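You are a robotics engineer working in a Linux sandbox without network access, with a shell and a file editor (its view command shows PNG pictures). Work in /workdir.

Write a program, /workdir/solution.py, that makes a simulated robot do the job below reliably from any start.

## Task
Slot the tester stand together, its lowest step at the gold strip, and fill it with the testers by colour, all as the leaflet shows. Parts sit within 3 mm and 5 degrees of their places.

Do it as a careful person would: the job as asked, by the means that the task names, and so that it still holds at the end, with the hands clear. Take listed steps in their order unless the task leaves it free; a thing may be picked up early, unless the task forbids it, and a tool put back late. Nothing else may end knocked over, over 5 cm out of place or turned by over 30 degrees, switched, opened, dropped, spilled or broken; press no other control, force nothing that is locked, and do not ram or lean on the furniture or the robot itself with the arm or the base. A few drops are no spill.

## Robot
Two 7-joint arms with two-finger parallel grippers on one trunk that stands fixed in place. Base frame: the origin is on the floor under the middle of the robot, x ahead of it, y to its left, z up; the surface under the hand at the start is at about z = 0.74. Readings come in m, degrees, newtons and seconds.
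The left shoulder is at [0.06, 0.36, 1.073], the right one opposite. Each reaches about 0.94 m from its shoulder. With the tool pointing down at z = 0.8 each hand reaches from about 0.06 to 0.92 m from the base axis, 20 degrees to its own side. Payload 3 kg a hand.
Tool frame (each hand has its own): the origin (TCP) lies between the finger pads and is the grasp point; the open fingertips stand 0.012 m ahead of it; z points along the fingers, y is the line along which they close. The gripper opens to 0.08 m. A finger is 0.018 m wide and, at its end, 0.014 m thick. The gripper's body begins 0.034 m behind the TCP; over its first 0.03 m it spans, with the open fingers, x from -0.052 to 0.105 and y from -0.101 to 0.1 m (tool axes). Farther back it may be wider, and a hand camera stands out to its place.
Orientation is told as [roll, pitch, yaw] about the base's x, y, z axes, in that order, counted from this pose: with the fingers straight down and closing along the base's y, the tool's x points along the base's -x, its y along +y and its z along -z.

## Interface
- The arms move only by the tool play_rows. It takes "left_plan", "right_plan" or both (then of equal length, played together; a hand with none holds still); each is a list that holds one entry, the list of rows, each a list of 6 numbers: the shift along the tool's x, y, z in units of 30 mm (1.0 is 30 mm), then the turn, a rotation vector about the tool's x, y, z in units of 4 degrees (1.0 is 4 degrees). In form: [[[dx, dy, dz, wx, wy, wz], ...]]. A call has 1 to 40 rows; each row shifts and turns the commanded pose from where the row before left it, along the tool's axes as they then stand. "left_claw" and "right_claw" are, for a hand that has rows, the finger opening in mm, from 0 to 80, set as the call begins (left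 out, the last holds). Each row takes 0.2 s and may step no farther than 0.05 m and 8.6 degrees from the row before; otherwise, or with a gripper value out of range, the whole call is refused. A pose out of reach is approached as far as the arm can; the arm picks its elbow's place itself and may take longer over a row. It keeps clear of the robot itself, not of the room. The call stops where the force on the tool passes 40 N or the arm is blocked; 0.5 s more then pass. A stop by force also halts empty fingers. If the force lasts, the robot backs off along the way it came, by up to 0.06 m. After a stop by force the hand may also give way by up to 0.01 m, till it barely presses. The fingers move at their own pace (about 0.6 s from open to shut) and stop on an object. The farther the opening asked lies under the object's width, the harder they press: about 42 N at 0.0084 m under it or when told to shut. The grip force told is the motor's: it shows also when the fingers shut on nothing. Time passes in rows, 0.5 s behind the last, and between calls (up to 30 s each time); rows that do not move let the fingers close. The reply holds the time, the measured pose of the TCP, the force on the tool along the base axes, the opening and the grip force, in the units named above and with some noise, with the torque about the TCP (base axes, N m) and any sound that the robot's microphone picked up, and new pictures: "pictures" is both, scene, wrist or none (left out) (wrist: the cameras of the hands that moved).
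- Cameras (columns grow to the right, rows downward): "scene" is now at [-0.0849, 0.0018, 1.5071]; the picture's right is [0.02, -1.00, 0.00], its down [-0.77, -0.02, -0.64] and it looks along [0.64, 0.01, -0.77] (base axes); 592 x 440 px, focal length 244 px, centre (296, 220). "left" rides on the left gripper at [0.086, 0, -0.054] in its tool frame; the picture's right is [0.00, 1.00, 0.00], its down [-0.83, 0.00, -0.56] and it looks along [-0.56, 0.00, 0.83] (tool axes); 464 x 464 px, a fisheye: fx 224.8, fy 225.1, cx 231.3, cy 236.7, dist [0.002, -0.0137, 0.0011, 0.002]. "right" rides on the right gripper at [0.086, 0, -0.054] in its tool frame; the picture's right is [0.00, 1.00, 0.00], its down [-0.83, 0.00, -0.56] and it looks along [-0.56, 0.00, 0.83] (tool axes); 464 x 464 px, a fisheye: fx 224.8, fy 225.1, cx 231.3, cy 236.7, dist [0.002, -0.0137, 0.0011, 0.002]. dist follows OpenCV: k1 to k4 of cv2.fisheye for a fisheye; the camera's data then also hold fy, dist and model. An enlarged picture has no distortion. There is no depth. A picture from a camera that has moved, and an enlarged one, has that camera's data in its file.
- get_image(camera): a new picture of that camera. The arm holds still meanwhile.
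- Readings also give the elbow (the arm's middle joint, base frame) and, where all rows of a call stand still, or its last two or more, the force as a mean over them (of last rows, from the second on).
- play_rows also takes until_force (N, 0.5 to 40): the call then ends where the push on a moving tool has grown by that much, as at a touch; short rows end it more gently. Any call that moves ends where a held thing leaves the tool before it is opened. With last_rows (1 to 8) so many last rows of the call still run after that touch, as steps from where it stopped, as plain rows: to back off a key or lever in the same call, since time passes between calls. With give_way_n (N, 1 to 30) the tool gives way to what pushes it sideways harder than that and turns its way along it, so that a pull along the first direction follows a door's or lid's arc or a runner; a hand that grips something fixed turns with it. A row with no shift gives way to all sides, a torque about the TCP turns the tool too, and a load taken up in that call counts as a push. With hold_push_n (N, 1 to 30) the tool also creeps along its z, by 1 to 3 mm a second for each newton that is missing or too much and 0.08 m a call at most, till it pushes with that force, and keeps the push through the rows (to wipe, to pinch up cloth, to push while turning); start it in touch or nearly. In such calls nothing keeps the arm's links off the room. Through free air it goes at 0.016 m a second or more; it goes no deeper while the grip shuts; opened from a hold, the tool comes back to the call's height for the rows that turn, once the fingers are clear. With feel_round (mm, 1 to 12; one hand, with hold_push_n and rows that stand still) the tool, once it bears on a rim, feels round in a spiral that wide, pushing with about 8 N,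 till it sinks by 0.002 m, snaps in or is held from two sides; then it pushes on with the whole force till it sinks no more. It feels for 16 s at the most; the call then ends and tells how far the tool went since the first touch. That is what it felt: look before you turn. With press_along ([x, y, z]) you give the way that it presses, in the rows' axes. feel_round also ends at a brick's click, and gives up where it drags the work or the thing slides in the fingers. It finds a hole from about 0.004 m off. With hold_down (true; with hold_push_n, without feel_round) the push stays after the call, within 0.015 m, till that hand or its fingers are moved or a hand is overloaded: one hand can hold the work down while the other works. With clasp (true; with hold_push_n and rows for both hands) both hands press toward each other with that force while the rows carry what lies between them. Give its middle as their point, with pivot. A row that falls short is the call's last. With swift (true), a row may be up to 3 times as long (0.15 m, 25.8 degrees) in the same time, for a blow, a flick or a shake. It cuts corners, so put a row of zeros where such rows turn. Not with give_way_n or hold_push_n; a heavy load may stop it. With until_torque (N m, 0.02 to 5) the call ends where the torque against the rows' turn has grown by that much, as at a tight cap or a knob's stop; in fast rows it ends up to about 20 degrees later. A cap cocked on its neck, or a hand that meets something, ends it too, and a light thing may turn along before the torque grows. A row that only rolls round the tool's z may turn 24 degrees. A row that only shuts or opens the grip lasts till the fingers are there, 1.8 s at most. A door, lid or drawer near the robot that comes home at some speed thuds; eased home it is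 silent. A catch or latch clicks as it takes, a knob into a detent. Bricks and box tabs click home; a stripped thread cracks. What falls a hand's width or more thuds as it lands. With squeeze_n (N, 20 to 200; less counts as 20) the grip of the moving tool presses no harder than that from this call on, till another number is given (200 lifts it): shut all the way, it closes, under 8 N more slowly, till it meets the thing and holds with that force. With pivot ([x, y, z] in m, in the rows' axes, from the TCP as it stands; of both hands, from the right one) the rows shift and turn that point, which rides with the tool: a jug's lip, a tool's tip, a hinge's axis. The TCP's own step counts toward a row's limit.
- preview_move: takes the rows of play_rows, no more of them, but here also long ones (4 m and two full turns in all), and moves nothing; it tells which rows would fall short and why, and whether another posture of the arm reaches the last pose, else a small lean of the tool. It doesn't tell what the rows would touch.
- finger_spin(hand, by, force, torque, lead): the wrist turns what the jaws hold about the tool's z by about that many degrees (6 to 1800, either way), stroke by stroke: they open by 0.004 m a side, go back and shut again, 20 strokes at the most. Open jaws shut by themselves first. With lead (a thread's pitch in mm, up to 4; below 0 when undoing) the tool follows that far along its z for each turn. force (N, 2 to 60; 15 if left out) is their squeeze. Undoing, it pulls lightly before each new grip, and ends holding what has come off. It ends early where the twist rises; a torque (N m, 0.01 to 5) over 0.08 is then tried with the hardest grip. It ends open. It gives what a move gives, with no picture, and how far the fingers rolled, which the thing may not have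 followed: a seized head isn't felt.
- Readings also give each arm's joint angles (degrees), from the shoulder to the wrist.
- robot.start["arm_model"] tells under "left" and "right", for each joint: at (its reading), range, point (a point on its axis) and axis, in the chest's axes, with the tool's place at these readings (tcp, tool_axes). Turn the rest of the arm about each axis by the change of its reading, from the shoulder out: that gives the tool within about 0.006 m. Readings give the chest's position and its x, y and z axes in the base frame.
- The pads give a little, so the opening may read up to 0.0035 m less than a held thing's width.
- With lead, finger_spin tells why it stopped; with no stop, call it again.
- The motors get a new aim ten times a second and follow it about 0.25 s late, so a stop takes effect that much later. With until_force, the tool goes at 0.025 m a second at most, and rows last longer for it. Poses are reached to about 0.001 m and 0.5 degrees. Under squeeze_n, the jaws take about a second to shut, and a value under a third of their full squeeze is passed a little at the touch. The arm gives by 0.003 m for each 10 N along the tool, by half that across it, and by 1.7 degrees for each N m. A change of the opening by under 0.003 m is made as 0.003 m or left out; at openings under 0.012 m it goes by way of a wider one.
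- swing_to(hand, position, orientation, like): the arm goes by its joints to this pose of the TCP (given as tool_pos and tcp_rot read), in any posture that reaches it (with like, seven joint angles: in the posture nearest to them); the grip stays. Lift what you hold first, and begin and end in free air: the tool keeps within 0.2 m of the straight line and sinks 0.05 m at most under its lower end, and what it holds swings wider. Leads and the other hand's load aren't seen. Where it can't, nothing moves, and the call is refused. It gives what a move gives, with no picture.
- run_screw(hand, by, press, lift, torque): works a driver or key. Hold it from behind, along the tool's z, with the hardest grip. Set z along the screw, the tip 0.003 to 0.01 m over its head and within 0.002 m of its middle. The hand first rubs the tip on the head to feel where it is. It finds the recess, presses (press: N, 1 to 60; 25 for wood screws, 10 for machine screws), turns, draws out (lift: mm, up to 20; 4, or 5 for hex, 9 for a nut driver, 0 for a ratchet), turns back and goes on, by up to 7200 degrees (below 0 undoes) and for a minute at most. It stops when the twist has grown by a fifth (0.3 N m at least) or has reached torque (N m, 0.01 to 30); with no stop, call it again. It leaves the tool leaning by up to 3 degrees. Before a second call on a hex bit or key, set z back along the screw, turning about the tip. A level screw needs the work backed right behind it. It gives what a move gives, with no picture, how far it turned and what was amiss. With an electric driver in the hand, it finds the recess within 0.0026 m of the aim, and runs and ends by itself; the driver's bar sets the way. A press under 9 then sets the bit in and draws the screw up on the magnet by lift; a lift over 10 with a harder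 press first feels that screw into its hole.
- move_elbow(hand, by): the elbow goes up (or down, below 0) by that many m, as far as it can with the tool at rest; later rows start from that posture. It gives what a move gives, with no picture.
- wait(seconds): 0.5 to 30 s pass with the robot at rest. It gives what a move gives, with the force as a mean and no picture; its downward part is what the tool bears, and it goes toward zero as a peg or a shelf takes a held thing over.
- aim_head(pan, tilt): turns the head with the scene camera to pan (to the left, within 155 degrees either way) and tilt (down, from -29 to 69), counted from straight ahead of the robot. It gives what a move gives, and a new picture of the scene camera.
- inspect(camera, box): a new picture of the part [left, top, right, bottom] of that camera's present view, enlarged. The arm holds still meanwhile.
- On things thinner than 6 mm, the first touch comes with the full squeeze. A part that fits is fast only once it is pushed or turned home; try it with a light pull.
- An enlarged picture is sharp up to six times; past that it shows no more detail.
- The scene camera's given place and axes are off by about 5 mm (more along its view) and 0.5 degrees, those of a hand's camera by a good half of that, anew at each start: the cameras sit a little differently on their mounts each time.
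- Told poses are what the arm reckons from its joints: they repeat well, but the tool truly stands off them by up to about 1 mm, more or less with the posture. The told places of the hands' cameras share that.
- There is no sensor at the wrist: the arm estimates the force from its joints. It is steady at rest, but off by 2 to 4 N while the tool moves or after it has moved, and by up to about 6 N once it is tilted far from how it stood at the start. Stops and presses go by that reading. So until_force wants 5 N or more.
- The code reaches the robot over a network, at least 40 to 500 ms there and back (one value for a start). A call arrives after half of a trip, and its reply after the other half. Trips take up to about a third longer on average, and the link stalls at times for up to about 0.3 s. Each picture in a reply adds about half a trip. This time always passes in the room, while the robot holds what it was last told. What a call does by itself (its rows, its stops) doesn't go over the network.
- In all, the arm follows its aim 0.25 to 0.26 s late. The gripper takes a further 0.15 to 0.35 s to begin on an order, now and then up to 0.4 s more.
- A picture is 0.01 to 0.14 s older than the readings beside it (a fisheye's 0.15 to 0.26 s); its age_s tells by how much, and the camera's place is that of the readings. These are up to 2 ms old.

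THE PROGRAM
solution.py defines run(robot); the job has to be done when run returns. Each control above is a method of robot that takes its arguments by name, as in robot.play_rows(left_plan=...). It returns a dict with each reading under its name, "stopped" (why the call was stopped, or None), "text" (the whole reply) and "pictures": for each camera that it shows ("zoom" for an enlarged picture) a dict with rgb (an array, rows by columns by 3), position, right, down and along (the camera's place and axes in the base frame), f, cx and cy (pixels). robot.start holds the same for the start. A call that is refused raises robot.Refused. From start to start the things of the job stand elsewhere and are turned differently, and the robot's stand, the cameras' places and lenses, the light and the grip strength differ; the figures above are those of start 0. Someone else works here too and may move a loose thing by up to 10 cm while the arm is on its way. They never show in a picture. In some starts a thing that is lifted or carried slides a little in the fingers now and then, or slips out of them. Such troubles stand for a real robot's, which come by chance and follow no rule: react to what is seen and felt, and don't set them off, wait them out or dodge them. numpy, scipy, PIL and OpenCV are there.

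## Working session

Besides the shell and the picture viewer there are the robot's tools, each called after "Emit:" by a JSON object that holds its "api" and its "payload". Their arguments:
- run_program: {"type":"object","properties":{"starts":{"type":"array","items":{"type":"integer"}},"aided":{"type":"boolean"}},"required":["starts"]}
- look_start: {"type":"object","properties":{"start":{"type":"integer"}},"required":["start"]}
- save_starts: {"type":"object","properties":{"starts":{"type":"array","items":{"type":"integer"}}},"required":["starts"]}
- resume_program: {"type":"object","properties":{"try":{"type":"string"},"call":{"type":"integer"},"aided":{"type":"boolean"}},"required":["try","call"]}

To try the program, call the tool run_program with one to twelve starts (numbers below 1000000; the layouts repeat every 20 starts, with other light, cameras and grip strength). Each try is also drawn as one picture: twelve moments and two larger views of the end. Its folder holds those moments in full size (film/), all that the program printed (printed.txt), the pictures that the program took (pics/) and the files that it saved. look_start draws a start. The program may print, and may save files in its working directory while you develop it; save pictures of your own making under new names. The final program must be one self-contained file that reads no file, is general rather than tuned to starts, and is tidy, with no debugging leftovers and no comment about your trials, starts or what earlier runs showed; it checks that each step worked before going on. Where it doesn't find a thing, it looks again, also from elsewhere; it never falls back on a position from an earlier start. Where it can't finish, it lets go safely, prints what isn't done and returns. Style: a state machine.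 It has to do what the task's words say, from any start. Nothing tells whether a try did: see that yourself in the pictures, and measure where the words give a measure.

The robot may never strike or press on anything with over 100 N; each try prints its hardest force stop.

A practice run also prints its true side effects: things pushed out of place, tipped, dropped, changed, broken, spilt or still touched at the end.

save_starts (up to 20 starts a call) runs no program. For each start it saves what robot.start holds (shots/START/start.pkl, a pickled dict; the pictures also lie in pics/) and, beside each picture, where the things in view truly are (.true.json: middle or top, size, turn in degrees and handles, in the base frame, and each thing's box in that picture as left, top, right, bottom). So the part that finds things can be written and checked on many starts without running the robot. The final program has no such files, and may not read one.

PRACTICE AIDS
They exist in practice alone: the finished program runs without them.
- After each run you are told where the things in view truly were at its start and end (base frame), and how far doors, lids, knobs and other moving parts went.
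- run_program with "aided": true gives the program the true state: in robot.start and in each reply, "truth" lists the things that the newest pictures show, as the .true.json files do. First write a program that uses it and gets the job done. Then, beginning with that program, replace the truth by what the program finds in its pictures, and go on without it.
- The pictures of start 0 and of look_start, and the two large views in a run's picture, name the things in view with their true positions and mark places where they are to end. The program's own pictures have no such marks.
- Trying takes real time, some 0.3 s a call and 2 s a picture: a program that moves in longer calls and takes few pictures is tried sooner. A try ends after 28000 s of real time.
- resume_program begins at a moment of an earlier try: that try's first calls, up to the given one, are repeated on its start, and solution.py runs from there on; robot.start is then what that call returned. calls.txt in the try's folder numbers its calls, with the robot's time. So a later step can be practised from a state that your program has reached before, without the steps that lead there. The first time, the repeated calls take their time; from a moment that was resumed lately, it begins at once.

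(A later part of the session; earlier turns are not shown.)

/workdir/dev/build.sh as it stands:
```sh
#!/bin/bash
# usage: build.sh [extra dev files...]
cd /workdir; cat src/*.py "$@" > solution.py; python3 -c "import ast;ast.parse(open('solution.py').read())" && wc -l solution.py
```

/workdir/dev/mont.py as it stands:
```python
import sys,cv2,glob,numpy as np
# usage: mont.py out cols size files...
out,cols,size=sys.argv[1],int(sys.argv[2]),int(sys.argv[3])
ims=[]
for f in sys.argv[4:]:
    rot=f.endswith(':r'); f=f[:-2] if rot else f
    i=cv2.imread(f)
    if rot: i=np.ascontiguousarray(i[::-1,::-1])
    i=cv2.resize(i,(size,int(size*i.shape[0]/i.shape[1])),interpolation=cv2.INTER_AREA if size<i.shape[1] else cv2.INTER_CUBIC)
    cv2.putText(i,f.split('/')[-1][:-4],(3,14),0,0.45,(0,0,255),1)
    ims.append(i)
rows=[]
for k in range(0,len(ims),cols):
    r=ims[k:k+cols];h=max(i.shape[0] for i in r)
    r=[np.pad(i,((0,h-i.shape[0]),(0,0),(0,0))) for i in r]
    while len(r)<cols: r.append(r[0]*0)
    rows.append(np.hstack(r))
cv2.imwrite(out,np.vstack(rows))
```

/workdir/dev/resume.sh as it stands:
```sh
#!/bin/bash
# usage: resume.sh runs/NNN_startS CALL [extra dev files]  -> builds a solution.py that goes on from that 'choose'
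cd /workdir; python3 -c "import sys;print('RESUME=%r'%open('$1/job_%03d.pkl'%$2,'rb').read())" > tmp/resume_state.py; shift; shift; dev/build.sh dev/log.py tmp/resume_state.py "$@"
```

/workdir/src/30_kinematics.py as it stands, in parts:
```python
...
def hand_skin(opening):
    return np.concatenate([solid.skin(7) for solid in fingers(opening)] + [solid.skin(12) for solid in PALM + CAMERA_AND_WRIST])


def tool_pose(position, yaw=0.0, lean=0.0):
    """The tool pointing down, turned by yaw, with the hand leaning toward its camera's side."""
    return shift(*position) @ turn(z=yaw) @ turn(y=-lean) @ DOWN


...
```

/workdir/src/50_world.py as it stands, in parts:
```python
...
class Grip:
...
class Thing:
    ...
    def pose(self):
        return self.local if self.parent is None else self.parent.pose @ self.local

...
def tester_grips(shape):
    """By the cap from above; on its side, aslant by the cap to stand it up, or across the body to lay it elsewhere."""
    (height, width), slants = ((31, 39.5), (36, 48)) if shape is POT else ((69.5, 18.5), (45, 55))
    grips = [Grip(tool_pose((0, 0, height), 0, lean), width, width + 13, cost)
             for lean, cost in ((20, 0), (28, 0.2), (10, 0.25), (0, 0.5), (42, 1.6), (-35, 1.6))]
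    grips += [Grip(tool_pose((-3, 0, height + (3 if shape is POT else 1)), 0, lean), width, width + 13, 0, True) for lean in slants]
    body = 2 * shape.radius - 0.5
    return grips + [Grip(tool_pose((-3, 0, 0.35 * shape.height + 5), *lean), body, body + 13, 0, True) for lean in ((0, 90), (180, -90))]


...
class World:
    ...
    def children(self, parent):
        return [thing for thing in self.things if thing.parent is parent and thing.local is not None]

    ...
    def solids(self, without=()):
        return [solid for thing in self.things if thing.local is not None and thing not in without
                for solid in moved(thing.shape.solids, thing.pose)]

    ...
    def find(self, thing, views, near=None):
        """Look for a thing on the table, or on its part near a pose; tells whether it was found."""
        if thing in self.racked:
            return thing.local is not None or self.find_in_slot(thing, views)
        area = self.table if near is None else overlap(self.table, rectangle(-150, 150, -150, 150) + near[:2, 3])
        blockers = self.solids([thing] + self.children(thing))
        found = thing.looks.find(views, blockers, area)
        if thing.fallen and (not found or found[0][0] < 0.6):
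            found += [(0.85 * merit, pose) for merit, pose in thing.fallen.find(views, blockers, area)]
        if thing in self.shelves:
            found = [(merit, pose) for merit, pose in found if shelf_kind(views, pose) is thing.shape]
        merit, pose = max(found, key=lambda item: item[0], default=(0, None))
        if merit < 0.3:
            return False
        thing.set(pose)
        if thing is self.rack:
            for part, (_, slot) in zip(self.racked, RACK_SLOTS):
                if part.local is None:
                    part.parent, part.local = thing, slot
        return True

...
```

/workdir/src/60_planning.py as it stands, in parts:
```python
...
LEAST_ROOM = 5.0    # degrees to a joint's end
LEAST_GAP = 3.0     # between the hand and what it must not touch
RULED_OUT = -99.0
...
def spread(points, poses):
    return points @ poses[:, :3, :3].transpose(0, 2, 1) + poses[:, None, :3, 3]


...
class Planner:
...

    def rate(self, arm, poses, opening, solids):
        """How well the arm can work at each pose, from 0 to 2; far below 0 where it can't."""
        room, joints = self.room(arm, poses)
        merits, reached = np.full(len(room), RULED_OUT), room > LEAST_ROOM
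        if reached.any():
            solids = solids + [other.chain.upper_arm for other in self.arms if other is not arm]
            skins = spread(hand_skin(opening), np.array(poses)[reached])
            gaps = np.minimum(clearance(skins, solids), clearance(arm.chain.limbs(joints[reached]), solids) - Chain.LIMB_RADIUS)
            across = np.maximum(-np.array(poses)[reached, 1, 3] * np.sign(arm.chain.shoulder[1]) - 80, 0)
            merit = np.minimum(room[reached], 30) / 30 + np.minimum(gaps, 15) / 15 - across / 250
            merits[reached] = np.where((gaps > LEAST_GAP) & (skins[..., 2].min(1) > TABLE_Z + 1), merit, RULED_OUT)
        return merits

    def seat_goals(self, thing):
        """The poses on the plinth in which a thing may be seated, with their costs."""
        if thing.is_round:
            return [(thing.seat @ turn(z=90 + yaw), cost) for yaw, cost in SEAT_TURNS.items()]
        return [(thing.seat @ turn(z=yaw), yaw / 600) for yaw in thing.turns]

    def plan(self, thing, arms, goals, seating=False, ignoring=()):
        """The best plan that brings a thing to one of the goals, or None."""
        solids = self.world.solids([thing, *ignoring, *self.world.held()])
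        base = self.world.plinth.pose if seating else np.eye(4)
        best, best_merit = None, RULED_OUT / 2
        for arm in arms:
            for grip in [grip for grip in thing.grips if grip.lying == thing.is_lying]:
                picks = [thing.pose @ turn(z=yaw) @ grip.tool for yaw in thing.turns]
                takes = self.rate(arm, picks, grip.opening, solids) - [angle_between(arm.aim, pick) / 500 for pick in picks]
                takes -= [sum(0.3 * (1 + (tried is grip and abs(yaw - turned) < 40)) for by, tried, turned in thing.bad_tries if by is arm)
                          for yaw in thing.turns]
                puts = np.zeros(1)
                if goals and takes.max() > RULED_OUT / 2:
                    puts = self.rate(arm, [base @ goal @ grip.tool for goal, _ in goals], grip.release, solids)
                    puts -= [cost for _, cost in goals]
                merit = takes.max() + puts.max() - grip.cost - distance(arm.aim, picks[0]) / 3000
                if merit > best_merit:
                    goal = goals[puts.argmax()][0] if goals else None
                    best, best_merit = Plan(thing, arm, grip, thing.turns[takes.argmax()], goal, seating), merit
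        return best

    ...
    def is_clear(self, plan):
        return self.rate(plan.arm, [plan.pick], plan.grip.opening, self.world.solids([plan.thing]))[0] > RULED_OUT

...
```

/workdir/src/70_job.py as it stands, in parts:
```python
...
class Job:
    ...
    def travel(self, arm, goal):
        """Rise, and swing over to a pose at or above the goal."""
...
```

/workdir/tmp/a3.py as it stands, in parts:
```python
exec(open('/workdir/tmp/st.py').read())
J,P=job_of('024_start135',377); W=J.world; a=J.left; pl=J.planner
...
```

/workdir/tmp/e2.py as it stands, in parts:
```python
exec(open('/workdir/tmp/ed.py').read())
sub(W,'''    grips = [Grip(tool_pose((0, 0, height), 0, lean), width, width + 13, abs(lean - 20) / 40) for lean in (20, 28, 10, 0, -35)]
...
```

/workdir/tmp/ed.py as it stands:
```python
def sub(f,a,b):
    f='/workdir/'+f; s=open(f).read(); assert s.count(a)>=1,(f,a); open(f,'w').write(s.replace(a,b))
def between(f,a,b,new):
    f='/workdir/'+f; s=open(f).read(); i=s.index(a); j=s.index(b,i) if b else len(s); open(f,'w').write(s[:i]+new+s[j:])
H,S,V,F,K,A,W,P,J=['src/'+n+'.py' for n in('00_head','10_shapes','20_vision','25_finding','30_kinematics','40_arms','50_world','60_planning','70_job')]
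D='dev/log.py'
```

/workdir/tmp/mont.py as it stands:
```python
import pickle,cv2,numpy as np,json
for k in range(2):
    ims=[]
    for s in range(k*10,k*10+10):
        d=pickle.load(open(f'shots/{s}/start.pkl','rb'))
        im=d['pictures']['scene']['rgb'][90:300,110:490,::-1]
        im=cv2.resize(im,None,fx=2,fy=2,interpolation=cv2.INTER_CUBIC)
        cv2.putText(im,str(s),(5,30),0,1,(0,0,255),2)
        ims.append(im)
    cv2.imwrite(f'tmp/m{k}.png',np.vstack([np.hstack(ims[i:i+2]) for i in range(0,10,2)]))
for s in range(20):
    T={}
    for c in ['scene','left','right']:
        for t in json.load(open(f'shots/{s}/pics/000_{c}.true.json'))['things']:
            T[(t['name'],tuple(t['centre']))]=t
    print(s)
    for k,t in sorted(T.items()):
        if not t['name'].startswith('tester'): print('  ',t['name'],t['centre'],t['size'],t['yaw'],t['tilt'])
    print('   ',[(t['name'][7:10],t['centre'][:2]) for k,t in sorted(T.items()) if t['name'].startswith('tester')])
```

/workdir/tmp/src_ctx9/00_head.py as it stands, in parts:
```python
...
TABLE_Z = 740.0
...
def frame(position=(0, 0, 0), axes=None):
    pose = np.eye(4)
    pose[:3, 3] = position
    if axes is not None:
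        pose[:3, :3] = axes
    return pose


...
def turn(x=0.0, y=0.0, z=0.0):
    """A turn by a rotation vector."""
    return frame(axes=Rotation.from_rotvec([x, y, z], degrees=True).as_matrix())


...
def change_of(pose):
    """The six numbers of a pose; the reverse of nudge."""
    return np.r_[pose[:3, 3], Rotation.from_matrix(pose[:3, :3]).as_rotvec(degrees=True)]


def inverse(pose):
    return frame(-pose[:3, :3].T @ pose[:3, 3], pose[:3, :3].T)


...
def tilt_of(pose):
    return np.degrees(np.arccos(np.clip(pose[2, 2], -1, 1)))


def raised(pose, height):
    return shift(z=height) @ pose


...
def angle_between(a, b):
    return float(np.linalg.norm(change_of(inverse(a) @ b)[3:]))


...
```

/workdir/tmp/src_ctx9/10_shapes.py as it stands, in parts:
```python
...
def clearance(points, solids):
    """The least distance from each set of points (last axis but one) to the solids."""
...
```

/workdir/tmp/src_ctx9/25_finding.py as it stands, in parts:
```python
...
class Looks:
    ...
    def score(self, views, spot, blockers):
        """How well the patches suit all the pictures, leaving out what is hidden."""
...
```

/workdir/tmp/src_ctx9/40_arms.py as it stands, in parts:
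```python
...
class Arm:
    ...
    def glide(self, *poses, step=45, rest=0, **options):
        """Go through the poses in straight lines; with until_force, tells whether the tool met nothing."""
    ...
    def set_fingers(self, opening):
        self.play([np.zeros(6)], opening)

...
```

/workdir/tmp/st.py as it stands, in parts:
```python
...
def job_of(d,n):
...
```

```bash
cd /workdir; cut -c1-150 runs/025_start135/log.txt | grep -v "pr [23] d" | head -60; ls runs/025_start135/ov*; python3 dev/mont.py tmp/m.png 3 520 runs/025_start135/ov_4*.jpg
```

```text
730.1 #415 STATE choose
730.1 #415 STATE review
734.0 #416     swing r 0  [ 359.4 -599.6 1130. ] [  0.1 -27.8  71.9] F [0.9 0.1 0.4] gap 47.2  
735.1 #418    SIDE scene 418 f 1206
736.5 #419     play_ l 2  [ 360.6  599.7 1129.9] [  0.2 -28.3 -72.2] F [ 2.4 -2.  -1.5] gap 47.2  
736.5 #419    LOOK left 419
736.5 #420    SIDE left 420 f 1154
738.0 #421     play_ r 2  [ 359.9 -599.8 1130.1] [  0.1 -27.8  72. ] F [0.4 0.5 0.6] gap 47.2  
738.0 #421    LOOK right 421
738.0 #422    SIDE right 422 f 930
738.0 #422       fit SPRAY pr 1.5 d [-0.3  0.3  0.2 -0.1 -0.2 -0. ] q 0.87 252 1.5
738.0 #422    SEATED pink spray q 0.87 h 0.2
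738.0 #422       fit SPRAY pr 1.5 d [-0.2 -0.1  0.1 -0.1 -0.   0. ] q 0.84 237 1.4
738.0 #422    SEATED purple spray q 0.84 h 0.1
738.0 #422       fit SPRAY pr 1.5 d [ 0.3 -0.4  0.2 -0.1 -0.5  0. ] q 0.78 236 1.4
738.0 #422    SEATED teal spray q 0.78 h 0.2
738.0 #422       fit SPRAY pr 1.5 d [-0.3 -0.9  0.2 -0.3 -0.   0. ] q 0.78 235 1.4
738.0 #422    SEATED black spray q 0.78 h 0.2
738.0 #422       fit DROPPER pr 1.5 d [ 0.6 -1.6 -0.7 -0.9 -0.5  0. ] q 0.61 306 1.6
738.0 #422    SEATED brown dropper q 0.61 h -0.7
738.0 #422       fit DROPPER pr 1.5 d [ 0.7 -0.2 -0.1  0.  -0.4  0. ] q 0.64 292 1.6
738.0 #422    SEATED red dropper q 0.64 h -0.1
738.0 #422       fit DROPPER pr 1.5 d [ 0.6 -0.   0.4 -0.  -0.5  0. ] q 0.70 291 1.6
738.0 #422    SEATED orange dropper q 0.70 h 0.4
738.0 #422       fit DROPPER pr 1.5 d [-0.4 -2.6  0.2 -1.7  0.3  0. ] q 0.71 293 1.6
738.0 #422    SEATED blue dropper q 0.71 h 0.2
738.0 #422       fit POT pr 1.5 d [-0.6 -0.  -0.2 -0.5 -0.5  0. ] q 0.99 138 1.2
738.0 #422    SEATED white pot q 0.99 h -0.2
738.0 #422       fit POT pr 1.5 d [ 0.1  0.2 -0.2 -0.5 -0.5  0. ] q 0.95 138 1.2
738.0 #422    SEATED yellow pot q 0.95 h -0.2
738.0 #422       fit POT pr 1.5 d [-0.6  0.3 -0.1 -0.3 -0.6  0. ] q 0.79 134 1.2
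738.0 #422    SEATED green pot q 0.79 h -0.1
738.0 #422 STATE finish
738.0 #422 STATE report
runs/025_start135/ov_418.jpg
runs/025_start135/ov_420.jpg
runs/025_start135/ov_422.jpg
```

```bash
cd /workdir; cat > dev/knock.py <<'E'
def dev_setup(J):
    W=J.world; T={t.name:t for t in W.things}; a=J.right
    a.set_fingers(0)
    for name,way,h in (('pink spray',(0,1),82),('blue dropper',(1,0),80)):
        base=W.plinth.pose@frame(T[name].local[:3,3]); way=np.array([*way,0.])
        lean=20 if way[1] else 0
        p=lambda d,z: base@tool_pose(way*d+(0,0,h+8+z),90 if way[1] else 180,lean)
        J.travel(a,p(-26,60)); a.glide(p(-26,60),p(-26,0),step=20); a.glide(p(12 if way[1] else 22,0),until_force=15); a.glide(raised(a.aim,70))
E
dev/resume.sh runs/024_start135 415 dev/knock.py
```

```text
2043 solution.py
```

Emit:
{"api": "resume_program", "payload": {"try": "024_start135", "call": 408}}

```text
start 135: the program ran to its end; ended at 829 s after 41 calls; force stops 0; side effects: none; picture: runs/026_start135/film.png
truly, at the start (base frame, m): stand plinth middle [0.504, -0.08, 0.753], turned 2.0 degrees; stepped cheek middle [0.505, -0.282, 0.82], turned -17.0 degrees; stepped cheek middle [0.49, -0.329, 0.82], turned -17.0 degrees; cross brace middle [0.476, -0.377, 0.766], turned -17.0 degrees; header sign middle [0.461, -0.425, 0.801], turned -17.0 degrees; tester pot middle [0.253, -0.436, 0.76], turned -91.0 degrees; tester pot middle [0.346, 0.42, 0.76], turned -59.0 degrees; tester pot middle [0.309, -0.031, 0.76], turned -87.0 degrees; pot shelf middle [0.468, 0.262, 0.746], turned 0.0 degrees; tester dropper middle [0.242, 0.158, 0.784], turned -177.0 degrees; tester dropper middle [0.234, -0.135, 0.784], turned 7.0 degrees;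 tester dropper middle [0.315, 0.054, 0.784], turned 140.0 degrees; tester dropper middle [0.481, 0.084, 0.784], turned -7.0 degrees; bottle shelf middle [0.485, 0.17, 0.746], turned 0.0 degrees; tester spray middle [0.311, -0.147, 0.784], turned 138.0 degrees; tester spray middle [0.242, -0.274, 0.784], turned -106.0 degrees
truly, at the end (base frame, m): stand plinth middle [0.504, -0.081, 0.753], turned 2.0 degrees; stepped cheek middle [0.396, -0.079, 0.826], turned 92.0 degrees; stepped cheek middle [0.612, -0.071, 0.826], turned 92.0 degrees; cross brace middle [0.504, -0.07, 0.797], turned -178.0 degrees; header sign middle [0.501, 0.013, 0.92], turned -178.0 degrees; tester pot middle [0.443, -0.151, 0.81], turned 132.0 degrees; tester pot middle [0.507, -0.148, 0.81], turned -30.0 degrees; tester pot middle [0.571, -0.146, 0.81], turned -13.0 degrees; pot shelf middle [0.507, -0.148, 0.792], turned 2.0 degrees; tester dropper middle [0.431, -0.092, 0.866], turned 170.0 degrees; tester dropper middle [0.481, -0.091, 0.866], turned -100.0 degrees; tester dropper middle [0.53, -0.089, 0.866], turned -131.0 degrees; tester dropper middle [0.618, -0.083, 0.844], turned -88.0 degrees; bottle shelf middle [0.503, -0.032, 0.856], turned 2.0 degrees; tester spray middle [0.427, -0.023, 0.901], turned 43.0 degrees; tester spray middle [0.478, -0.033, 0.898], turned 147.0 degrees
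Not done: pink spray, blue dropper
```

```bash
cd /workdir; cut -c1-150 runs/026_start135/log.txt | sed 's/  */ /g' | grep -v "pr [23] d" | uniq -c | head -150 | cut -c6-; ls runs/026_start135/ov*
```

```text
 1 732.6 #416 play_ r 1 {'right_claw': 0.0} [ 570.6 -145.7 875.7] [ 0.1 -19.5 104.2] F [ 0. -0.4 -0.2] gap 0.0 
 1 733.7 #417 play_ r 2 [ 570.9 -145.8 949.2] [ 0.1 -19.4 104.1] F [0.3 2. 0.5] gap 0.0 
 1 735.4 #418 swing r 0 [ 429. -60.7 1003.8] [ 0. -20. 91.9] F [0.4 1.2 0. ] gap 0.0 
 1 736.8 #419 play_ r 4 [429.2 -60.6 944.1] [ 0.1 -20. 92. ] F [-0.4 0.6 1.9] gap 0.0 
 1 738.9 #420 play_ r 1 {'until_force': 15} [428.1 -24.1 943.9] [ 0.1 -19.9 91.9] F [ 0.2 -5.4 1.5] gap 0.0 
 1 739.9 #421 play_ r 2 [ 427.7 -22.5 1014. ] [ 0.1 -19.9 92. ] F [-0.5 0.9 -0.9] gap 0.0 
 1 742.6 #422 swing r 0 [554.2 -87.9 999.7] [ 0.1 -0.1 -177.9] F [-1.2 0.6 0.8] gap 0.0 
 1 744.2 #423 play_ r 5 [554.7 -88.8 910.1] [ 0.1 -0.1 -178.1] F [0.1 0.5 1.8] gap 0.0 
 1 746.7 #424 play_ r 2 {'until_force': 15} [601.6 -86.6 910.1] [ 0.1 -0.1 -178. ] F [-0.4 0.2 1.1] gap 0.0 
 1 747.7 #425 play_ r 2 [602. -86.4 980.2] [ 0.1 0. -178. ] F [ 1.1 1. -0.1] gap 0.0 
 1 747.7 #425 STATE choose
 1 747.7 #425 STATE review
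 1 750.7 #426 swing r 0 [ 359.3 -600.3 1130. ] [ -0.1 -28. 71.8] F [0.8 1. 1.1] gap 0.0 
 1 751.8 #428 SIDE scene 428 f 1206
 1 753.2 #429 play_ l 2 [ 360.6 599.7 1129.9] [ 0.2 -28.2 -72.2] F [ 1.1 -0.8 -1.2] gap 47.2 
 1 753.2 #429 LOOK left 429
 1 753.2 #430 SIDE left 430 f 1154
 1 754.6 #431 play_ r 2 [ 359.6 -600.1 1130. ] [ 0. -27.9 71.9] F [0.6 1.2 1.3] gap 0.0 
 1 754.6 #431 LOOK right 431
 1 754.6 #432 SIDE right 432 f 931
 1 754.6 #432 fit SPRAY pr 1.5 d [-1.8 0.6 -0.6 -2.2 1.8 -0. ] q 0.29 252 1.5
 1 754.6 #432 SEATED pink spray q 0.81 h 9.4
 1 760.5 #433 swing r 0 [428.1 -35.1 975. ] [ -0.1 -28. 92. ] F [ 1.8 -0.3 0.6] gap 0.0 
 1 760.5 #433 STATE check
 1 762.1 #434 play_ r 5 [ 427.8 -34.9 1029.9] [ -0.1 -28.1 92. ] F [0.8 0.4 0.2] gap 0.0 
 1 762.1 #434 LOOK right 434
 1 762.1 #434 fit group22 pr 5.0 d [ 1. -0.5 0. 0. 0. 0. ] q 0.72 736 0.5
 1 762.1 #434 fit SPRAY pr 1.5 d [-2.5 0.8 -3.3 1. -0.8 -0. ] q 0.41 130 0.8
 1 762.1 #434 SEATED pink spray q 0.41 h -3.3
 1 764.7 #435 play_ r 5 [ 427.8 -34.8 1085. ] [ -0.1 -28.1 92. ] F [-0.1 0.7 1.5] gap 0.0 
 1 764.7 #435 LOOK right 435
 1 764.7 #435 fit group22 pr 5.0 d [-0.2 0.4 0. -0. 0. -0.1] q 0.64 748 0.5
 1 764.7 #435 fit SPRAY pr 1.5 d [-2.2 -0.1 -1.3 -0.5 -0.3 -0. ] q 0.47 132 0.8
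 1 764.7 #435 SEATED pink spray q 0.80 h 8.3
 1 764.7 #435 STATE failed pink spray
 1 764.7 #435 STATE choose
 1 764.7 #435 STATE set_aside pink spray
 1 764.7 #435 STATE choose
 1 764.7 #435 STATE set_aside pink spray
 1 764.7 #435 STATE choose
 1 764.7 #435 STATE set_aside pink spray
 1 764.7 #435 STATE choose
 1 764.7 #435 STATE set_aside pink spray
 1 764.7 #435 STATE choose
 1 764.7 #435 STATE set_aside pink spray
 1 764.7 #435 STATE choose
 1 764.7 #435 STATE set_aside pink spray
 1 764.7 #435 STATE choose
 1 764.7 #435 STATE set_aside pink spray
 1 764.7 #435 STATE choose
 1 764.7 #435 STATE set_aside pink spray
 1 764.7 #435 STATE choose
 1 764.7 #435 STATE set_aside pink spray
 1 764.7 #435 STATE choose
 1 764.7 #435 STATE set_aside pink spray
 1 764.7 #435 STATE choose
 1 764.7 #435 STATE set_aside pink spray
 1 764.7 #435 STATE choose
 1 764.7 #435 STATE review
 1 795.3 #436 swing r 0 [ 359.7 -599.4 1130.3] [ -0.2 -27.9 72.3] F [0.6 1. 0.7] gap 0.0 
 1 796.4 #438 SIDE scene 438 f 1206
 1 797.8 #439 play_ l 2 [ 360.5 599.8 1129.9] [ 0.2 -28.2 -72.2] F [ 1.6 -0.9 -0.1] gap 47.2 
 1 797.8 #439 LOOK left 439
 1 797.8 #440 SIDE left 440 f 1154
 1 799.1 #441 play_ r 2 [ 359.7 -599.3 1130.3] [ -0.2 -27.9 72.3] F [0.6 0.9 0.7] gap 0.0 
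 1 799.1 #441 LOOK right 441
 1 799.1 #442 SIDE right 442 f 930
 1 799.1 #442 fit SPRAY pr 1.5 d [-0.8 0.3 0.2 0.1 0.4 -0. ] q 0.83 245 1.5
 1 799.1 #442 SEATED purple spray q 0.83 h 0.2
 1 799.1 #442 fit SPRAY pr 1.5 d [ 0.1 -0.4 0.3 -0.2 -0.4 0. ] q 0.79 238 1.4
 1 799.1 #442 SEATED teal spray q 0.79 h 0.3
 1 799.1 #442 fit SPRAY pr 1.5 d [-0.4 -0.9 0.2 -0.4 -0. 0. ] q 0.77 235 1.4
 1 799.1 #442 SEATED black spray q 0.77 h 0.2
 1 799.1 #442 fit DROPPER pr 1.5 d [ 0.5 -1.5 -0.9 -0.8 -0.5 0. ] q 0.62 306 1.6
 1 799.1 #442 SEATED brown dropper q 0.62 h -0.9
 1 799.1 #442 fit DROPPER pr 1.5 d [ 0.6 -0.3 0.1 -0.1 -0.5 0. ] q 0.67 292 1.6
 1 799.1 #442 SEATED red dropper q 0.67 h 0.1
 1 799.1 #442 fit DROPPER pr 1.5 d [ 0.5 -0.3 0.4 -0.3 -0.4 0. ] q 0.70 293 1.6
 1 799.1 #442 SEATED orange dropper q 0.70 h 0.4
 1 799.1 #442 fit DROPPER pr 1.5 d [ 1.9 3.3 -2.9 0.8 2.7 -0. ] q 0.26 285 1.5
 1 799.1 #442 SEATED blue dropper q 0.26 h -2.9
 1 806.2 #443 swing r 0 [580.1 -87.3 949.5] [ 0.1 -19.9 91.7] F [-0.6 -0.6 1.7] gap 0.0 
 1 806.2 #443 STATE check
 1 807.8 #444 play_ r 5 [ 581.2 -87.4 1004.8] [ 0.1 -19.9 92.1] F [-1.2 -0.5 -0.2] gap 0.0 
 1 807.8 #444 LOOK right 444
 1 807.8 #444 fit group22 pr 5.0 d [-0.7 -0.1 0. -0. -0. -0. ] q 0.71 1066 0.6
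 1 807.8 #444 fit DROPPER pr 1.5 d [-0.7 0.1 -0.9 -0.2 -0.4 0. ] q 0.11 152 0.8
 1 807.8 #444 SEATED blue dropper q 0.34 h 6.4
 1 810.5 #445 play_ r 5 [ 580.5 -87.3 1060.3] [ 0.1 -19.9 92.1] F [ 0.3 1.1 -1.1] gap 0.0 
 1 810.5 #445 LOOK right 445
 1 810.5 #445 fit group22 pr 5.0 d [-0.1 0. 0. -0. -0. -0. ] q 0.67 1178 0.7
 1 810.5 #445 fit DROPPER pr 1.5 d [-0.1 -0.1 -1.8 -0.4 -0.3 -0. ] q 0.17 156 0.8
 1 810.5 #445 SEATED blue dropper q 0.37 h 4.5
 1 810.5 #445 STATE failed blue dropper
 1 810.5 #445 STATE choose
 1 810.5 #445 STATE search
 1 810.5 #445 STATE look_for 
 1 814.4 #446 swing r 0 [ 359.4 -600. 1129.9] [ -0.2 -28.1 71.9] F [2.2 0.1 1.3] gap 0.0 
 1 815.5 #449 find blue dropper True [672.7 -94.7 753.8 1.4] LYING 
 1 815.5 #449 STATE choose
 1 815.5 #449 STATE set_aside blue dropper
 1 815.5 #449 STATE choose
 1 815.5 #449 STATE set_aside blue dropper
 1 815.5 #449 STATE choose
 1 815.5 #449 STATE set_aside blue dropper
 1 815.5 #449 STATE choose
 1 815.5 #449 STATE set_aside blue dropper
 1 815.5 #449 STATE choose
 1 815.5 #449 STATE set_aside blue dropper
 1 815.5 #449 STATE choose
 1 815.5 #449 STATE set_aside blue dropper
 1 815.5 #449 STATE choose
 1 815.5 #449 STATE set_aside blue dropper
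 1 815.5 #449 STATE choose
 1 815.5 #449 STATE set_aside blue dropper
 1 815.5 #449 STATE choose
 1 815.5 #449 STATE set_aside blue dropper
 1 815.5 #449 STATE choose
 1 815.5 #449 STATE set_aside blue dropper
 1 815.5 #449 STATE choose
 1 815.5 #449 STATE set_aside blue dropper
 1 815.5 #449 STATE choose
 1 815.5 #449 STATE review
 1 826.3 #451 SIDE scene 451 f 1206
 1 827.8 #452 play_ l 2 [ 360.6 599.7 1129.9] [ 0.2 -28.2 -72.2] F [ 0.3 -1. -0.7] gap 47.2 
 1 827.8 #452 LOOK left 452
 1 827.8 #453 SIDE left 453 f 1154
 1 829.2 #454 play_ r 2 [ 359.7 -599.7 1129.9] [ -0.1 -28.1 71.9] F [2.2 0.3 1.4] gap 0.0 
 1 829.2 #454 LOOK right 454
 1 829.2 #455 SIDE right 455 f 930
 1 829.2 #455 fit SPRAY pr 1.5 d [-0.8 0.3 0.2 0.1 0.4 -0. ] q 0.85 247 1.5
 1 829.2 #455 SEATED purple spray q 0.85 h 0.2
 1 829.2 #455 fit SPRAY pr 1.5 d [ 0.1 -0.4 0.3 -0.2 -0.4 -0. ] q 0.81 236 1.4
 1 829.2 #455 SEATED teal spray q 0.81 h 0.3
 1 829.2 #455 fit SPRAY pr 1.5 d [-0.4 -0.7 0.2 -0.1 -0.1 0. ] q 0.74 239 1.4
 1 829.2 #455 SEATED black spray q 0.74 h 0.2
 1 829.2 #455 fit DROPPER pr 1.5 d [ 0.6 0.3 0.4 0.6 -0.3 -0. ] q 0.59 309 1.6
 1 829.2 #455 SEATED brown dropper q 0.59 h 0.4
 1 829.2 #455 fit DROPPER pr 1.5 d [ 0.6 -0.3 0. -0.1 -0.5 0. ] q 0.69 292 1.6
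 1 829.2 #455 SEATED red dropper q 0.69 h 0.0
 1 829.2 #455 fit DROPPER pr 1.5 d [ 0.5 -0.1 0.5 -0.2 -0.4 0. ] q 0.67 293 1.6
 1 829.2 #455 SEATED orange dropper q 0.67 h 0.5
 1 829.2 #455 fit POT pr 1.5 d [-0.6 -0.1 -0.2 -0.5 -0.6 0. ] q 1.00 138 1.2
 1 829.2 #455 SEATED white pot q 1.00 h -0.2
 1 829.2 #455 fit POT pr 1.5 d [ 0.1 0.1 -0.2 -0.5 -0.6 0. ] q 0.91 138 1.2
 1 829.2 #455 SEATED yellow pot q 0.91 h -0.2
 1 829.2 #455 fit POT pr 1.5 d [-0.5 0.3 -0.1 -0.1 -0.7 0. ] q 0.75 138 1.2
 1 829.2 #455 SEATED green pot q 0.75 h -0.1
 1 829.2 #455 STATE finish
 1 829.2 #455 STATE report
runs/026_start135/ov_428.jpg
runs/026_start135/ov_430.jpg
runs/026_start135/ov_432.jpg
runs/026_start135/ov_434.jpg
runs/026_start135/ov_435.jpg
runs/026_start135/ov_438.jpg
runs/026_start135/ov_440.jpg
runs/026_start135/ov_442.jpg
runs/026_start135/ov_444.jpg
runs/026_start135/ov_445.jpg
runs/026_start135/ov_451.jpg
runs/026_start135/ov_453.jpg
runs/026_start135/ov_455.jpg
```

```bash
cd /workdir; cat > tmp/a4.py <<'E'
exec(open('/workdir/tmp/st.py').read())
J,P=job_of('026_start135',435); W=J.world; pl=J.planner; t=P['pink spray']
print(change_of(inverse(W.plinth.pose@t.seat)@t.pose), tilt_of(t.pose))
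so=W.solids([t])
for off,h,lean in ((0,69.5,42),(-3,70.5,45),(-3,70.5,55),(-4,69.5,38),(-4,69.5,45),(-5,69.5,45)):
    g=tool_pose((off,0,h),0,lean)
    picks=np.array([t.pose@turn(z=y)@g for y in t.turns])
    gaps=clearance(spread(hand_skin(31),picks),so)
    puts=[W.plinth.pose@goal@g for goal,_ in pl.seat_goals(t)]
    print(off,lean,gaps.max().round(1),t.turns[gaps.argmax()],[pl.rate(a,picks,31.5,so).max().round(1) for a in J.arms],[pl.rate(a,puts,26,so).max().round(1) for a in J.arms])
E
python3 tmp/a4.py
```

```text
[ -0.1  -9.4   8.3 -24.1  22.5  88. ] 29.74274781804917
0 42 -2.1 15 [np.float64(-99.0), np.float64(-99.0)] [np.float64(-99.0), np.float64(1.4)]
-3 45 1.9 0 [np.float64(-99.0), np.float64(-99.0)] [np.float64(-99.0), np.float64(1.5)]
-3 55 1.9 0 [np.float64(-99.0), np.float64(-99.0)] [np.float64(0.5), np.float64(1.5)]
-4 38 -1.9 0 [np.float64(-99.0), np.float64(-99.0)] [np.float64(-99.0), np.float64(1.5)]
-4 45 3.0 0 [np.float64(-99.0), np.float64(1.2)] [np.float64(-99.0), np.float64(1.5)]
-5 45 3.5 0 [np.float64(-99.0), np.float64(1.2)] [np.float64(0.6), np.float64(1.5)]
```

```bash
cd /workdir; cat > tmp/e3.py <<'E'
exec(open('/workdir/tmp/ed.py').read())
sub(W,'''    grips = [Grip(tool_pose((0, 0, height), 0, lean), width, width + 13, cost)
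             for lean, cost in ((20, 0), (28, 0.2), (10, 0.25), (0, 0.5), (42, 1.6), (-35, 1.6))]
''','''    grips = [Grip(tool_pose((x, 0, height), 0, lean), width, width + 13, cost)
             for x, lean, cost in ((0, 20, 0), (0, 28, 0.2), (0, 10, 0.25), (0, 0, 0.5), (-5, 45, 1.6), (0, -35, 1.6))]
''')
E
python3 tmp/e3.py; sed -i "s/,('blue dropper',(1,0),80))/,)/" dev/knock.py; dev/resume.sh runs/024_start135 415 dev/knock.py
```

```text
2043 solution.py
```

Emit:
{"api": "resume_program", "payload": {"try": "024_start135", "call": 408}}

```text
start 135: the program ran to its end; ended at 988 s after 108 calls; force stops 0; side effects: none; picture: runs/027_start135/film.png
truly, at the start (base frame, m): stand plinth middle [0.504, -0.08, 0.753], turned 2.0 degrees; stepped cheek middle [0.505, -0.282, 0.82], turned -17.0 degrees; stepped cheek middle [0.49, -0.329, 0.82], turned -17.0 degrees; cross brace middle [0.476, -0.377, 0.766], turned -17.0 degrees; header sign middle [0.461, -0.425, 0.801], turned -17.0 degrees; tester pot middle [0.253, -0.436, 0.76], turned -91.0 degrees; tester pot middle [0.346, 0.42, 0.76], turned -59.0 degrees; tester pot middle [0.309, -0.031, 0.76], turned -87.0 degrees; pot shelf middle [0.468, 0.262, 0.746], turned 0.0 degrees; tester dropper middle [0.242, 0.158, 0.784], turned -177.0 degrees; tester dropper middle [0.234, -0.135, 0.784], turned 7.0 degrees; tester dropper middle [0.315, 0.054, 0.784], turned 140.0 degrees; tester dropper middle [0.481, 0.084, 0.784], turned -7.0 degrees; bottle shelf middle [0.485, 0.17, 0.746], turned 0.0 degrees; tester spray middle [0.311, -0.147, 0.784], turned 138.0 degrees; tester spray middle [0.242, -0.274, 0.784], turned -106.0 degrees
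truly, at the end (base frame, m): stand plinth middle [0.504, -0.081, 0.753], turned 2.0 degrees; stepped cheek middle [0.396, -0.079, 0.826], turned 92.0 degrees; stepped cheek middle [0.612, -0.072, 0.826], turned 92.0 degrees; cross brace middle [0.504, -0.07, 0.797], turned -178.0 degrees; header sign middle [0.501, 0.012, 0.92], turned -178.0 degrees; tester pot middle [0.443, -0.151, 0.81], turned 132.0 degrees; tester pot middle [0.507, -0.148, 0.81], turned -30.0 degrees; tester pot middle [0.571, -0.146, 0.81], turned -13.0 degrees; pot shelf middle [0.507, -0.148, 0.792], turned 2.0 degrees; tester dropper middle [0.431, -0.092, 0.866], turned 170.0 degrees; tester dropper middle [0.481, -0.091, 0.866], turned -100.0 degrees; tester dropper middle [0.53, -0.089, 0.866], turned -131.0 degrees; tester dropper middle [0.58, -0.087, 0.866], turned -141.0 degrees; bottle shelf middle [0.503, -0.032, 0.856], turned 2.0 degrees; tester spray middle [0.427, -0.02, 0.899], turned 45.0 degrees; tester spray middle [0.478, -0.033, 0.898], turned 147.0 degrees
Not done: pink spray
```

```bash
cd /workdir; cut -c1-150 runs/027_start135/log.txt | sed 's/  */ /g' | grep -v "pr [23] d" | uniq -c | sed -n '18,75p' | cut -c6-; ls runs/027_start135/ov* | head -12 | tr '\n' ' '
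```

```text
 1 747.1 #428 SEATED pink spray q 0.76 h 5.3
 1 752.8 #429 swing r 0 [427.4 -34.4 974.8] [ -0.2 -28.1 92.1] F [1.7 0.2 0.6] gap 0.0 
 1 752.8 #429 STATE check
 1 754.4 #430 play_ r 5 [ 427.7 -34.6 1030. ] [ -0.2 -28.2 92.1] F [ 0.6 -0.3 -0.4] gap 0.0 
 1 754.4 #430 LOOK right 430
 1 754.4 #430 fit group22 pr 5.0 d [ 0.8 -0.4 0. 0. 0. -0. ] q 0.78 713 0.4
 1 754.4 #430 fit SPRAY pr 1.5 d [-0.3 0.8 -6.3 1.1 -0.7 0. ] q 0.36 128 0.8
 1 754.4 #430 SEATED pink spray q 0.77 h 5.1
 1 756.9 #431 play_ r 5 [ 428.1 -34.7 1085.1] [ -0.2 -28.2 92.1] F [1.2 0.7 0.1] gap 0.0 
 1 756.9 #431 LOOK right 431
 1 756.9 #431 fit group22 pr 5.0 d [-0.4 -0.3 0. -0. 0. -0.1] q 0.72 749 0.5
 1 756.9 #431 fit SPRAY pr 1.5 d [-0.1 0.2 -2.6 -0. -0. 0. ] q 0.42 132 0.8
 1 756.9 #431 SEATED pink spray q 0.74 h 6.5
 1 756.9 #431 STATE failed pink spray
 1 756.9 #431 STATE choose
 1 756.9 #431 STATE take pink spray right turn 345 grip [4] seating True
 1 759.8 #432 swing r 0 [ 425.8 -17.4 1025.1] [ -5.6 -25.7 80.2] F [1.2 0.2 1.3] gap 0.0 
 1 761.2 #433 play_ r 4 {'right_claw': 31.5} [426. -18.2 976.5] [ -5.6 -25.7 80.2] F [0.2 0.9 2.8] gap 32.0 
 1 761.2 #433 LOOK right 433
 1 761.2 #433 fit SPRAY pr 5.0 d [-1.2 0.8 -0. -0. 0. 0. ] q 0.59 158 1.0
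 1 761.2 #433 find pink spray False near
 1 761.2 #433 fit group22 pr 5.0 d [-0.4 0.1 0. 0. 0. 0. ] q 0.76 687 0.4
 1 761.2 #433 STATE failed pink spray
 1 761.2 #433 STATE choose
 1 761.2 #433 STATE search
 1 761.2 #433 STATE look_for 
 1 762.6 #434 play_ r 2 [ 426.3 -18. 1024.8] [ -5.6 -25.7 80.2] F [ 0.2 1. -0.2] gap 32.0 
 1 766.1 #435 swing r 0 [ 359.5 -599.8 1130.4] [ 0. -27.8 72. ] F [1.3 1. 0.5] gap 32.0 
 1 767.2 #438 find pink spray False 
 1 771.7 #439 swing r 0 [ 422.9 -488.4 1005.8] [ 0. 10. -19.3] F [ 0.6 -0.5 1.9] gap 32.0 
 1 772.6 #440 play_ r 2 [ 422.9 -488.4 1005.9] [ 0. 10. -19.3] F [ 0.6 -0.5 2. ] gap 32.0 
 1 772.6 #440 LOOK right 440
 1 772.6 #440 find pink spray False 
 1 776.6 #441 swing r 0 [ 359.9 -599.7 1130.2] [ 0.1 -27.8 71.7] F [0.5 0.5 0.6] gap 32.0 
 1 780.4 #442 swing l 0 [ 424. 488.1 1005.7] [ 0.2 9.9 19.4] F [-0.1 0.8 -1.4] gap 47.2 
 1 781.4 #443 play_ l 2 [ 423.9 488. 1005.7] [ 0.1 9.9 19.3] F [ 0.1 0.6 -1.4] gap 47.2 
 1 781.4 #443 LOOK left 443
 1 781.4 #443 find pink spray False 
 1 785.4 #444 swing l 0 [ 360.7 599.8 1130.1] [ 0. -27.8 -72. ] F [ 2. -1.7 -3.1] gap 47.2 
 1 789.2 #445 swing r 0 [ 664. -526. 1005.6] [ -0.1 9.9 -15.5] F [0.2 0.5 0. ] gap 32.0 
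 1 790.2 #446 play_ r 2 [ 663.8 -526. 1005.8] [ 0. 9.9 -15.5] F [0. 0.6 0. ] gap 32.0 
 1 790.2 #446 LOOK right 446
 1 790.2 #446 find pink spray False 
 1 794.1 #447 swing r 0 [ 359.7 -600.1 1130.4] [ 0.2 -28.2 71.8] F [ 1.4 -0.5 0.6] gap 32.0 
 1 798.7 #448 swing l 0 [ 663. 527.2 1005.6] [-0.1 9.9 15.3] F [-0.9 -1.1 -0.5] gap 47.2 
 1 799.7 #449 play_ l 2 [ 663.1 527.1 1005.4] [-0.1 9.9 15.3] F [-0.8 -1.2 -0.6] gap 47.2 
 1 799.7 #449 LOOK left 449
 1 799.7 #449 find pink spray False 
 1 803.7 #450 swing l 0 [ 359.7 599.8 1129.9] [ 0.1 -27.9 -72.1] F [ 2.1 -0.2 -0.7] gap 47.2 
 1 807.5 #451 swing r 0 [ 421.7 -157.2 1005.4] [ 0. 10. 29.1] F [-1.2 0. 0.5] gap 32.0 
 1 808.5 #452 play_ r 2 [ 421.7 -157.5 1005.5] [ 0. 10. 29.2] F [-1.4 -0.1 0.6] gap 32.0 
 1 808.5 #452 LOOK right 452
 1 808.5 #452 fit SPRAY pr 5 d [ 2. -7. -0. 0. -0. -0.] q 0.32 31 0.2
 1 808.5 #452 fit SPRAY pr 5 d [-1. 2.7 0. -0. -0. 0.7] q 0.16 68 0.4
 1 808.5 #452 fit SPRAY pr 5 d [-0.3 1.9 -0. -0. -0. -0.3] q 0.16 64 0.4
 1 808.5 #452 find pink spray False 
 1 812.6 #453 swing r 0 [ 359.9 -600.1 1130.2] [ 0. -28. 71.9] F [1.3 0. 0.8] gap 32.0 
 1 816.4 #454 swing l 0 [ 421.3 157.9 1005.8] [ 0.2 10.2 -29.2] F [0.1 0.3 0.5] gap 47.2 
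runs/027_start135/ov_424.jpg runs/027_start135/ov_426.jpg runs/027_start135/ov_428.jpg runs/027_start135/ov_430.jpg runs/027_start135/ov_431.jpg runs/027_start135/ov_433.jpg runs/027_start135/ov_452.jpg runs/027_start135/ov_479.jpg runs/027_start135/ov_506.jpg runs/027_start135/ov_518.jpg runs/027_start135/ov_520.jpg runs/027_start135/ov_522.jpg 
```

```bash
cd /workdir; cat > tmp/e4.py <<'E'
exec(open('/workdir/tmp/ed.py').read())
sub(W,'''        blockers = self.solids([thing] + self.children(thing))
        if fit.quality > 0.5 and (not thing.is_round or thing.looks.score([view], fit.pose, blockers) > 0.3):
''','''        by_colour = thing.is_round and thing.pose[2, 3] < TABLE_Z + 20  # testers on the table differ by that alone
        if fit.quality > 0.5 and (not by_colour or thing.looks.score([view], fit.pose, self.solids([thing])) > 0.3):
''')
E
python3 tmp/e4.py; dev/resume.sh runs/024_start135 415 dev/knock.py
```

```text
2043 solution.py
```

Emit:
{"api": "resume_program", "payload": {"try": "024_start135", "call": 408}}

```text
start 135: the program ran to its end; ended at 793 s after 24 calls; force stops 0; side effects: none; picture: runs/028_start135/film.png
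truly, at the start (base frame, m): stand plinth middle [0.504, -0.08, 0.753], turned 2.0 degrees; stepped cheek middle [0.505, -0.282, 0.82], turned -17.0 degrees; stepped cheek middle [0.49, -0.329, 0.82], turned -17.0 degrees; cross brace middle [0.476, -0.377, 0.766], turned -17.0 degrees; header sign middle [0.461, -0.425, 0.801], turned -17.0 degrees; tester pot middle [0.253, -0.436, 0.76], turned -91.0 degrees; tester pot middle [0.346, 0.42, 0.76], turned -59.0 degrees; tester pot middle [0.309, -0.031, 0.76], turned -87.0 degrees; pot shelf middle [0.468, 0.262, 0.746], turned 0.0 degrees; tester dropper middle [0.242, 0.158, 0.784], turned -177.0 degrees; tester dropper middle [0.234, -0.135, 0.784], turned 7.0 degrees; tester dropper middle [0.315, 0.054, 0.784], turned 140.0 degrees; tester dropper middle [0.481, 0.084, 0.784], turned -7.0 degrees; bottle shelf middle [0.485, 0.17, 0.746], turned 0.0 degrees; tester spray middle [0.311, -0.147, 0.784], turned 138.0 degrees; tester spray middle [0.242, -0.274, 0.784], turned -106.0 degrees
truly, at the end (base frame, m): stand plinth middle [0.504, -0.081, 0.753], turned 2.0 degrees; stepped cheek middle [0.396, -0.079, 0.826], turned 92.0 degrees; stepped cheek middle [0.612, -0.072, 0.826], turned 92.0 degrees; cross brace middle [0.504, -0.07, 0.797], turned -178.0 degrees; header sign middle [0.501, 0.013, 0.92], turned -178.0 degrees; tester pot middle [0.443, -0.151, 0.81], turned 132.0 degrees; tester pot middle [0.507, -0.148, 0.81], turned -30.0 degrees; tester pot middle [0.571, -0.146, 0.81], turned -13.0 degrees; pot shelf middle [0.507, -0.148, 0.792], turned 2.0 degrees; tester dropper middle [0.431, -0.092, 0.866], turned 170.0 degrees; tester dropper middle [0.481, -0.091, 0.866], turned -100.0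 degrees; tester dropper middle [0.53, -0.089, 0.866], turned -131.0 degrees; tester dropper middle [0.58, -0.087, 0.866], turned -141.0 degrees; bottle shelf middle [0.503, -0.032, 0.856], turned 2.0 degrees; tester spray middle [0.427, -0.024, 0.901], turned 43.0 degrees; tester spray middle [0.478, -0.033, 0.898], turned 147.0 degrees
Not done: pink spray
```

```bash
cd /workdir; ls runs/028_start135/job*; sed -i "s/J,P=job_of('026_start135',435)/J,P=job_of(sys.argv[1],int(sys.argv[2]))/; s/for off,h,lean in .*/for off,h,lean in ((-5,69.5,45),(-5,69.5,55),(-4,69.5,55),(-5,69.5,62),(-3,72,55),(-3,72,62)):/" tmp/a4.py; python3 tmp/a4.py 028_start135 431; python3 tmp/a4.py 026_start135 435;  python3 tmp/a4.py 027_start135 431
```

```text
runs/028_start135/job_421.pkl
runs/028_start135/job_431.pkl
[ -2.1   4.3   3.9 -11.9  12.9  89.3] 15.824813219952725
-5 45 1.6 345 [np.float64(-99.0), np.float64(-99.0)] [np.float64(0.6), np.float64(1.5)]
-5 55 0.8 345 [np.float64(-99.0), np.float64(-99.0)] [np.float64(0.5), np.float64(1.6)]
-4 55 0.4 0 [np.float64(-99.0), np.float64(-99.0)] [np.float64(-99.0), np.float64(1.5)]
-5 62 0.5 345 [np.float64(-99.0), np.float64(-99.0)] [np.float64(0.5), np.float64(1.5)]
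-3 55 0.3 0 [np.float64(-99.0), np.float64(-99.0)] [np.float64(0.6), np.float64(1.5)]
-3 62 0.4 0 [np.float64(-99.0), np.float64(-99.0)] [np.float64(0.6), np.float64(1.5)]
[ -0.1  -9.4   8.3 -24.1  22.5  88. ] 29.74274781804917
-5 45 3.5 0 [np.float64(-99.0), np.float64(1.2)] [np.float64(0.6), np.float64(1.5)]
-5 55 1.0 0 [np.float64(-99.0), np.float64(-99.0)] [np.float64(0.5), np.float64(1.6)]
-4 55 1.3 0 [np.float64(-99.0), np.float64(-99.0)] [np.float64(-99.0), np.float64(1.5)]
-5 62 0.5 0 [np.float64(-99.0), np.float64(-99.0)] [np.float64(0.5), np.float64(1.5)]
-3 55 2.5 0 [np.float64(-99.0), np.float64(-99.0)] [np.float64(0.6), np.float64(1.5)]
-3 62 1.4 0 [np.float64(-99.0), np.float64(-99.0)] [np.float64(0.6), np.float64(1.5)]
[ -0.5  -1.2   6.5 -15.5  15.5  89. ] 19.761653140867537
-5 45 3.1 345 [np.float64(-99.0), np.float64(1.1)] [np.float64(0.6), np.float64(1.5)]
-5 55 2.1 345 [np.float64(-99.0), np.float64(-99.0)] [np.float64(0.5), np.float64(1.6)]
-4 55 1.2 345 [np.float64(-99.0), np.float64(-99.0)] [np.float64(-99.0), np.float64(1.5)]
-5 62 1.7 345 [np.float64(-99.0), np.float64(-99.0)] [np.float64(0.5), np.float64(1.5)]
-3 55 0.0 0 [np.float64(-99.0), np.float64(-99.0)] [np.float64(0.6), np.float64(1.5)]
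-3 62 -0.4 0 [np.float64(-99.0), np.float64(-99.0)] [np.float64(0.6), np.float64(1.5)]
```

```bash
cd /workdir; cat > tmp/e5.py <<'E'
exec(open('/workdir/tmp/ed.py').read())
sub(P,"LEAST_GAP = 3.0     # between the hand and what it must not touch","LEAST_GAP = 3.0     # between the hand and what it must not touch; less for a thing that is hard to get at")
sub(P,"def rate(self, arm, poses, opening, solids):","def rate(self, arm, poses, opening, solids, failures=0):")
sub(P,"            merits[reached] = np.where((gaps > LEAST_GAP) & (skins[..., 2].min(1) > TABLE_Z + 1), merit, RULED_OUT)",
"""            clear = (gaps > max(0, LEAST_GAP - failures / 2)) & (skins[..., 2].min(1) > TABLE_Z + 1)
            merits[reached] = np.where(clear, merit, RULED_OUT)""")
sub(P,"                takes = self.rate(arm, picks, grip.opening, solids) - [angle_between(arm.aim, pick) / 500 for pick in picks]\n",
"""                takes = self.rate(arm, picks, grip.opening, solids, thing.failures)
                takes -= [angle_between(arm.aim, pick) / 500 for pick in picks]
""")
sub(P,"""        return self.rate(plan.arm, [plan.pick], plan.grip.opening, self.world.solids([plan.thing]))[0] > RULED_OUT""",
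"""        solids = self.world.solids([plan.thing])
        return self.rate(plan.arm, [plan.pick], plan.grip.opening, solids, plan.thing.failures)[0] > RULED_OUT""")
E
python3 tmp/e5.py; dev/resume.sh runs/024_start135 415 dev/knock.py
```

```text
2046 solution.py
```

Emit:
{"api": "resume_program", "payload": {"try": "024_start135", "call": 408}}

```text
start 135: the program ran to its end; ended at 825 s after 52 calls; force stops 0; side effects: none; picture: runs/029_start135/film.png
truly, at the start (base frame, m): stand plinth middle [0.504, -0.08, 0.753], turned 2.0 degrees; stepped cheek middle [0.505, -0.282, 0.82], turned -17.0 degrees; stepped cheek middle [0.49, -0.329, 0.82], turned -17.0 degrees; cross brace middle [0.476, -0.377, 0.766], turned -17.0 degrees; header sign middle [0.461, -0.425, 0.801], turned -17.0 degrees; tester pot middle [0.253, -0.436, 0.76], turned -91.0 degrees; tester pot middle [0.346, 0.42, 0.76], turned -59.0 degrees; tester pot middle [0.309, -0.031, 0.76], turned -87.0 degrees; pot shelf middle [0.468, 0.262, 0.746], turned 0.0 degrees; tester dropper middle [0.242, 0.158, 0.784], turned -177.0 degrees; tester dropper middle [0.234, -0.135, 0.784], turned 7.0 degrees; tester dropper middle [0.315, 0.054, 0.784], turned 140.0 degrees; tester dropper middle [0.481, 0.084, 0.784], turned -7.0 degrees; bottle shelf middle [0.485, 0.17, 0.746], turned 0.0 degrees; tester spray middle [0.311, -0.147, 0.784], turned 138.0 degrees; tester spray middle [0.242, -0.274, 0.784], turned -106.0 degrees
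truly, at the end (base frame, m): stand plinth middle [0.504, -0.081, 0.753], turned 2.0 degrees; stepped cheek middle [0.396, -0.079, 0.826], turned 92.0 degrees; stepped cheek middle [0.612, -0.071, 0.826], turned 92.0 degrees; cross brace middle [0.504, -0.07, 0.797], turned -178.0 degrees; header sign middle [0.501, 0.011, 0.92], turned -178.0 degrees; tester pot middle [0.443, -0.151, 0.81], turned 132.0 degrees; tester pot middle [0.507, -0.148, 0.81], turned -30.0 degrees; tester pot middle [0.571, -0.146, 0.81], turned -13.0 degrees; pot shelf middle [0.507, -0.148, 0.792], turned 2.0 degrees; tester dropper middle [0.43, -0.092, 0.866], turned 170.0 degrees; tester dropper middle [0.48, -0.091, 0.866], turned -100.0 degrees; tester dropper middle [0.53, -0.089, 0.866], turned -131.0 degrees; tester dropper middle [0.58, -0.087, 0.866], turned -141.0 degrees; bottle shelf middle [0.503, -0.032, 0.856], turned 2.0 degrees; tester spray middle [0.428, -0.034, 0.898], turned 47.0 degrees; tester spray middle [0.478, -0.033, 0.898], turned 147.0 degrees
The stand is built and filled.
```

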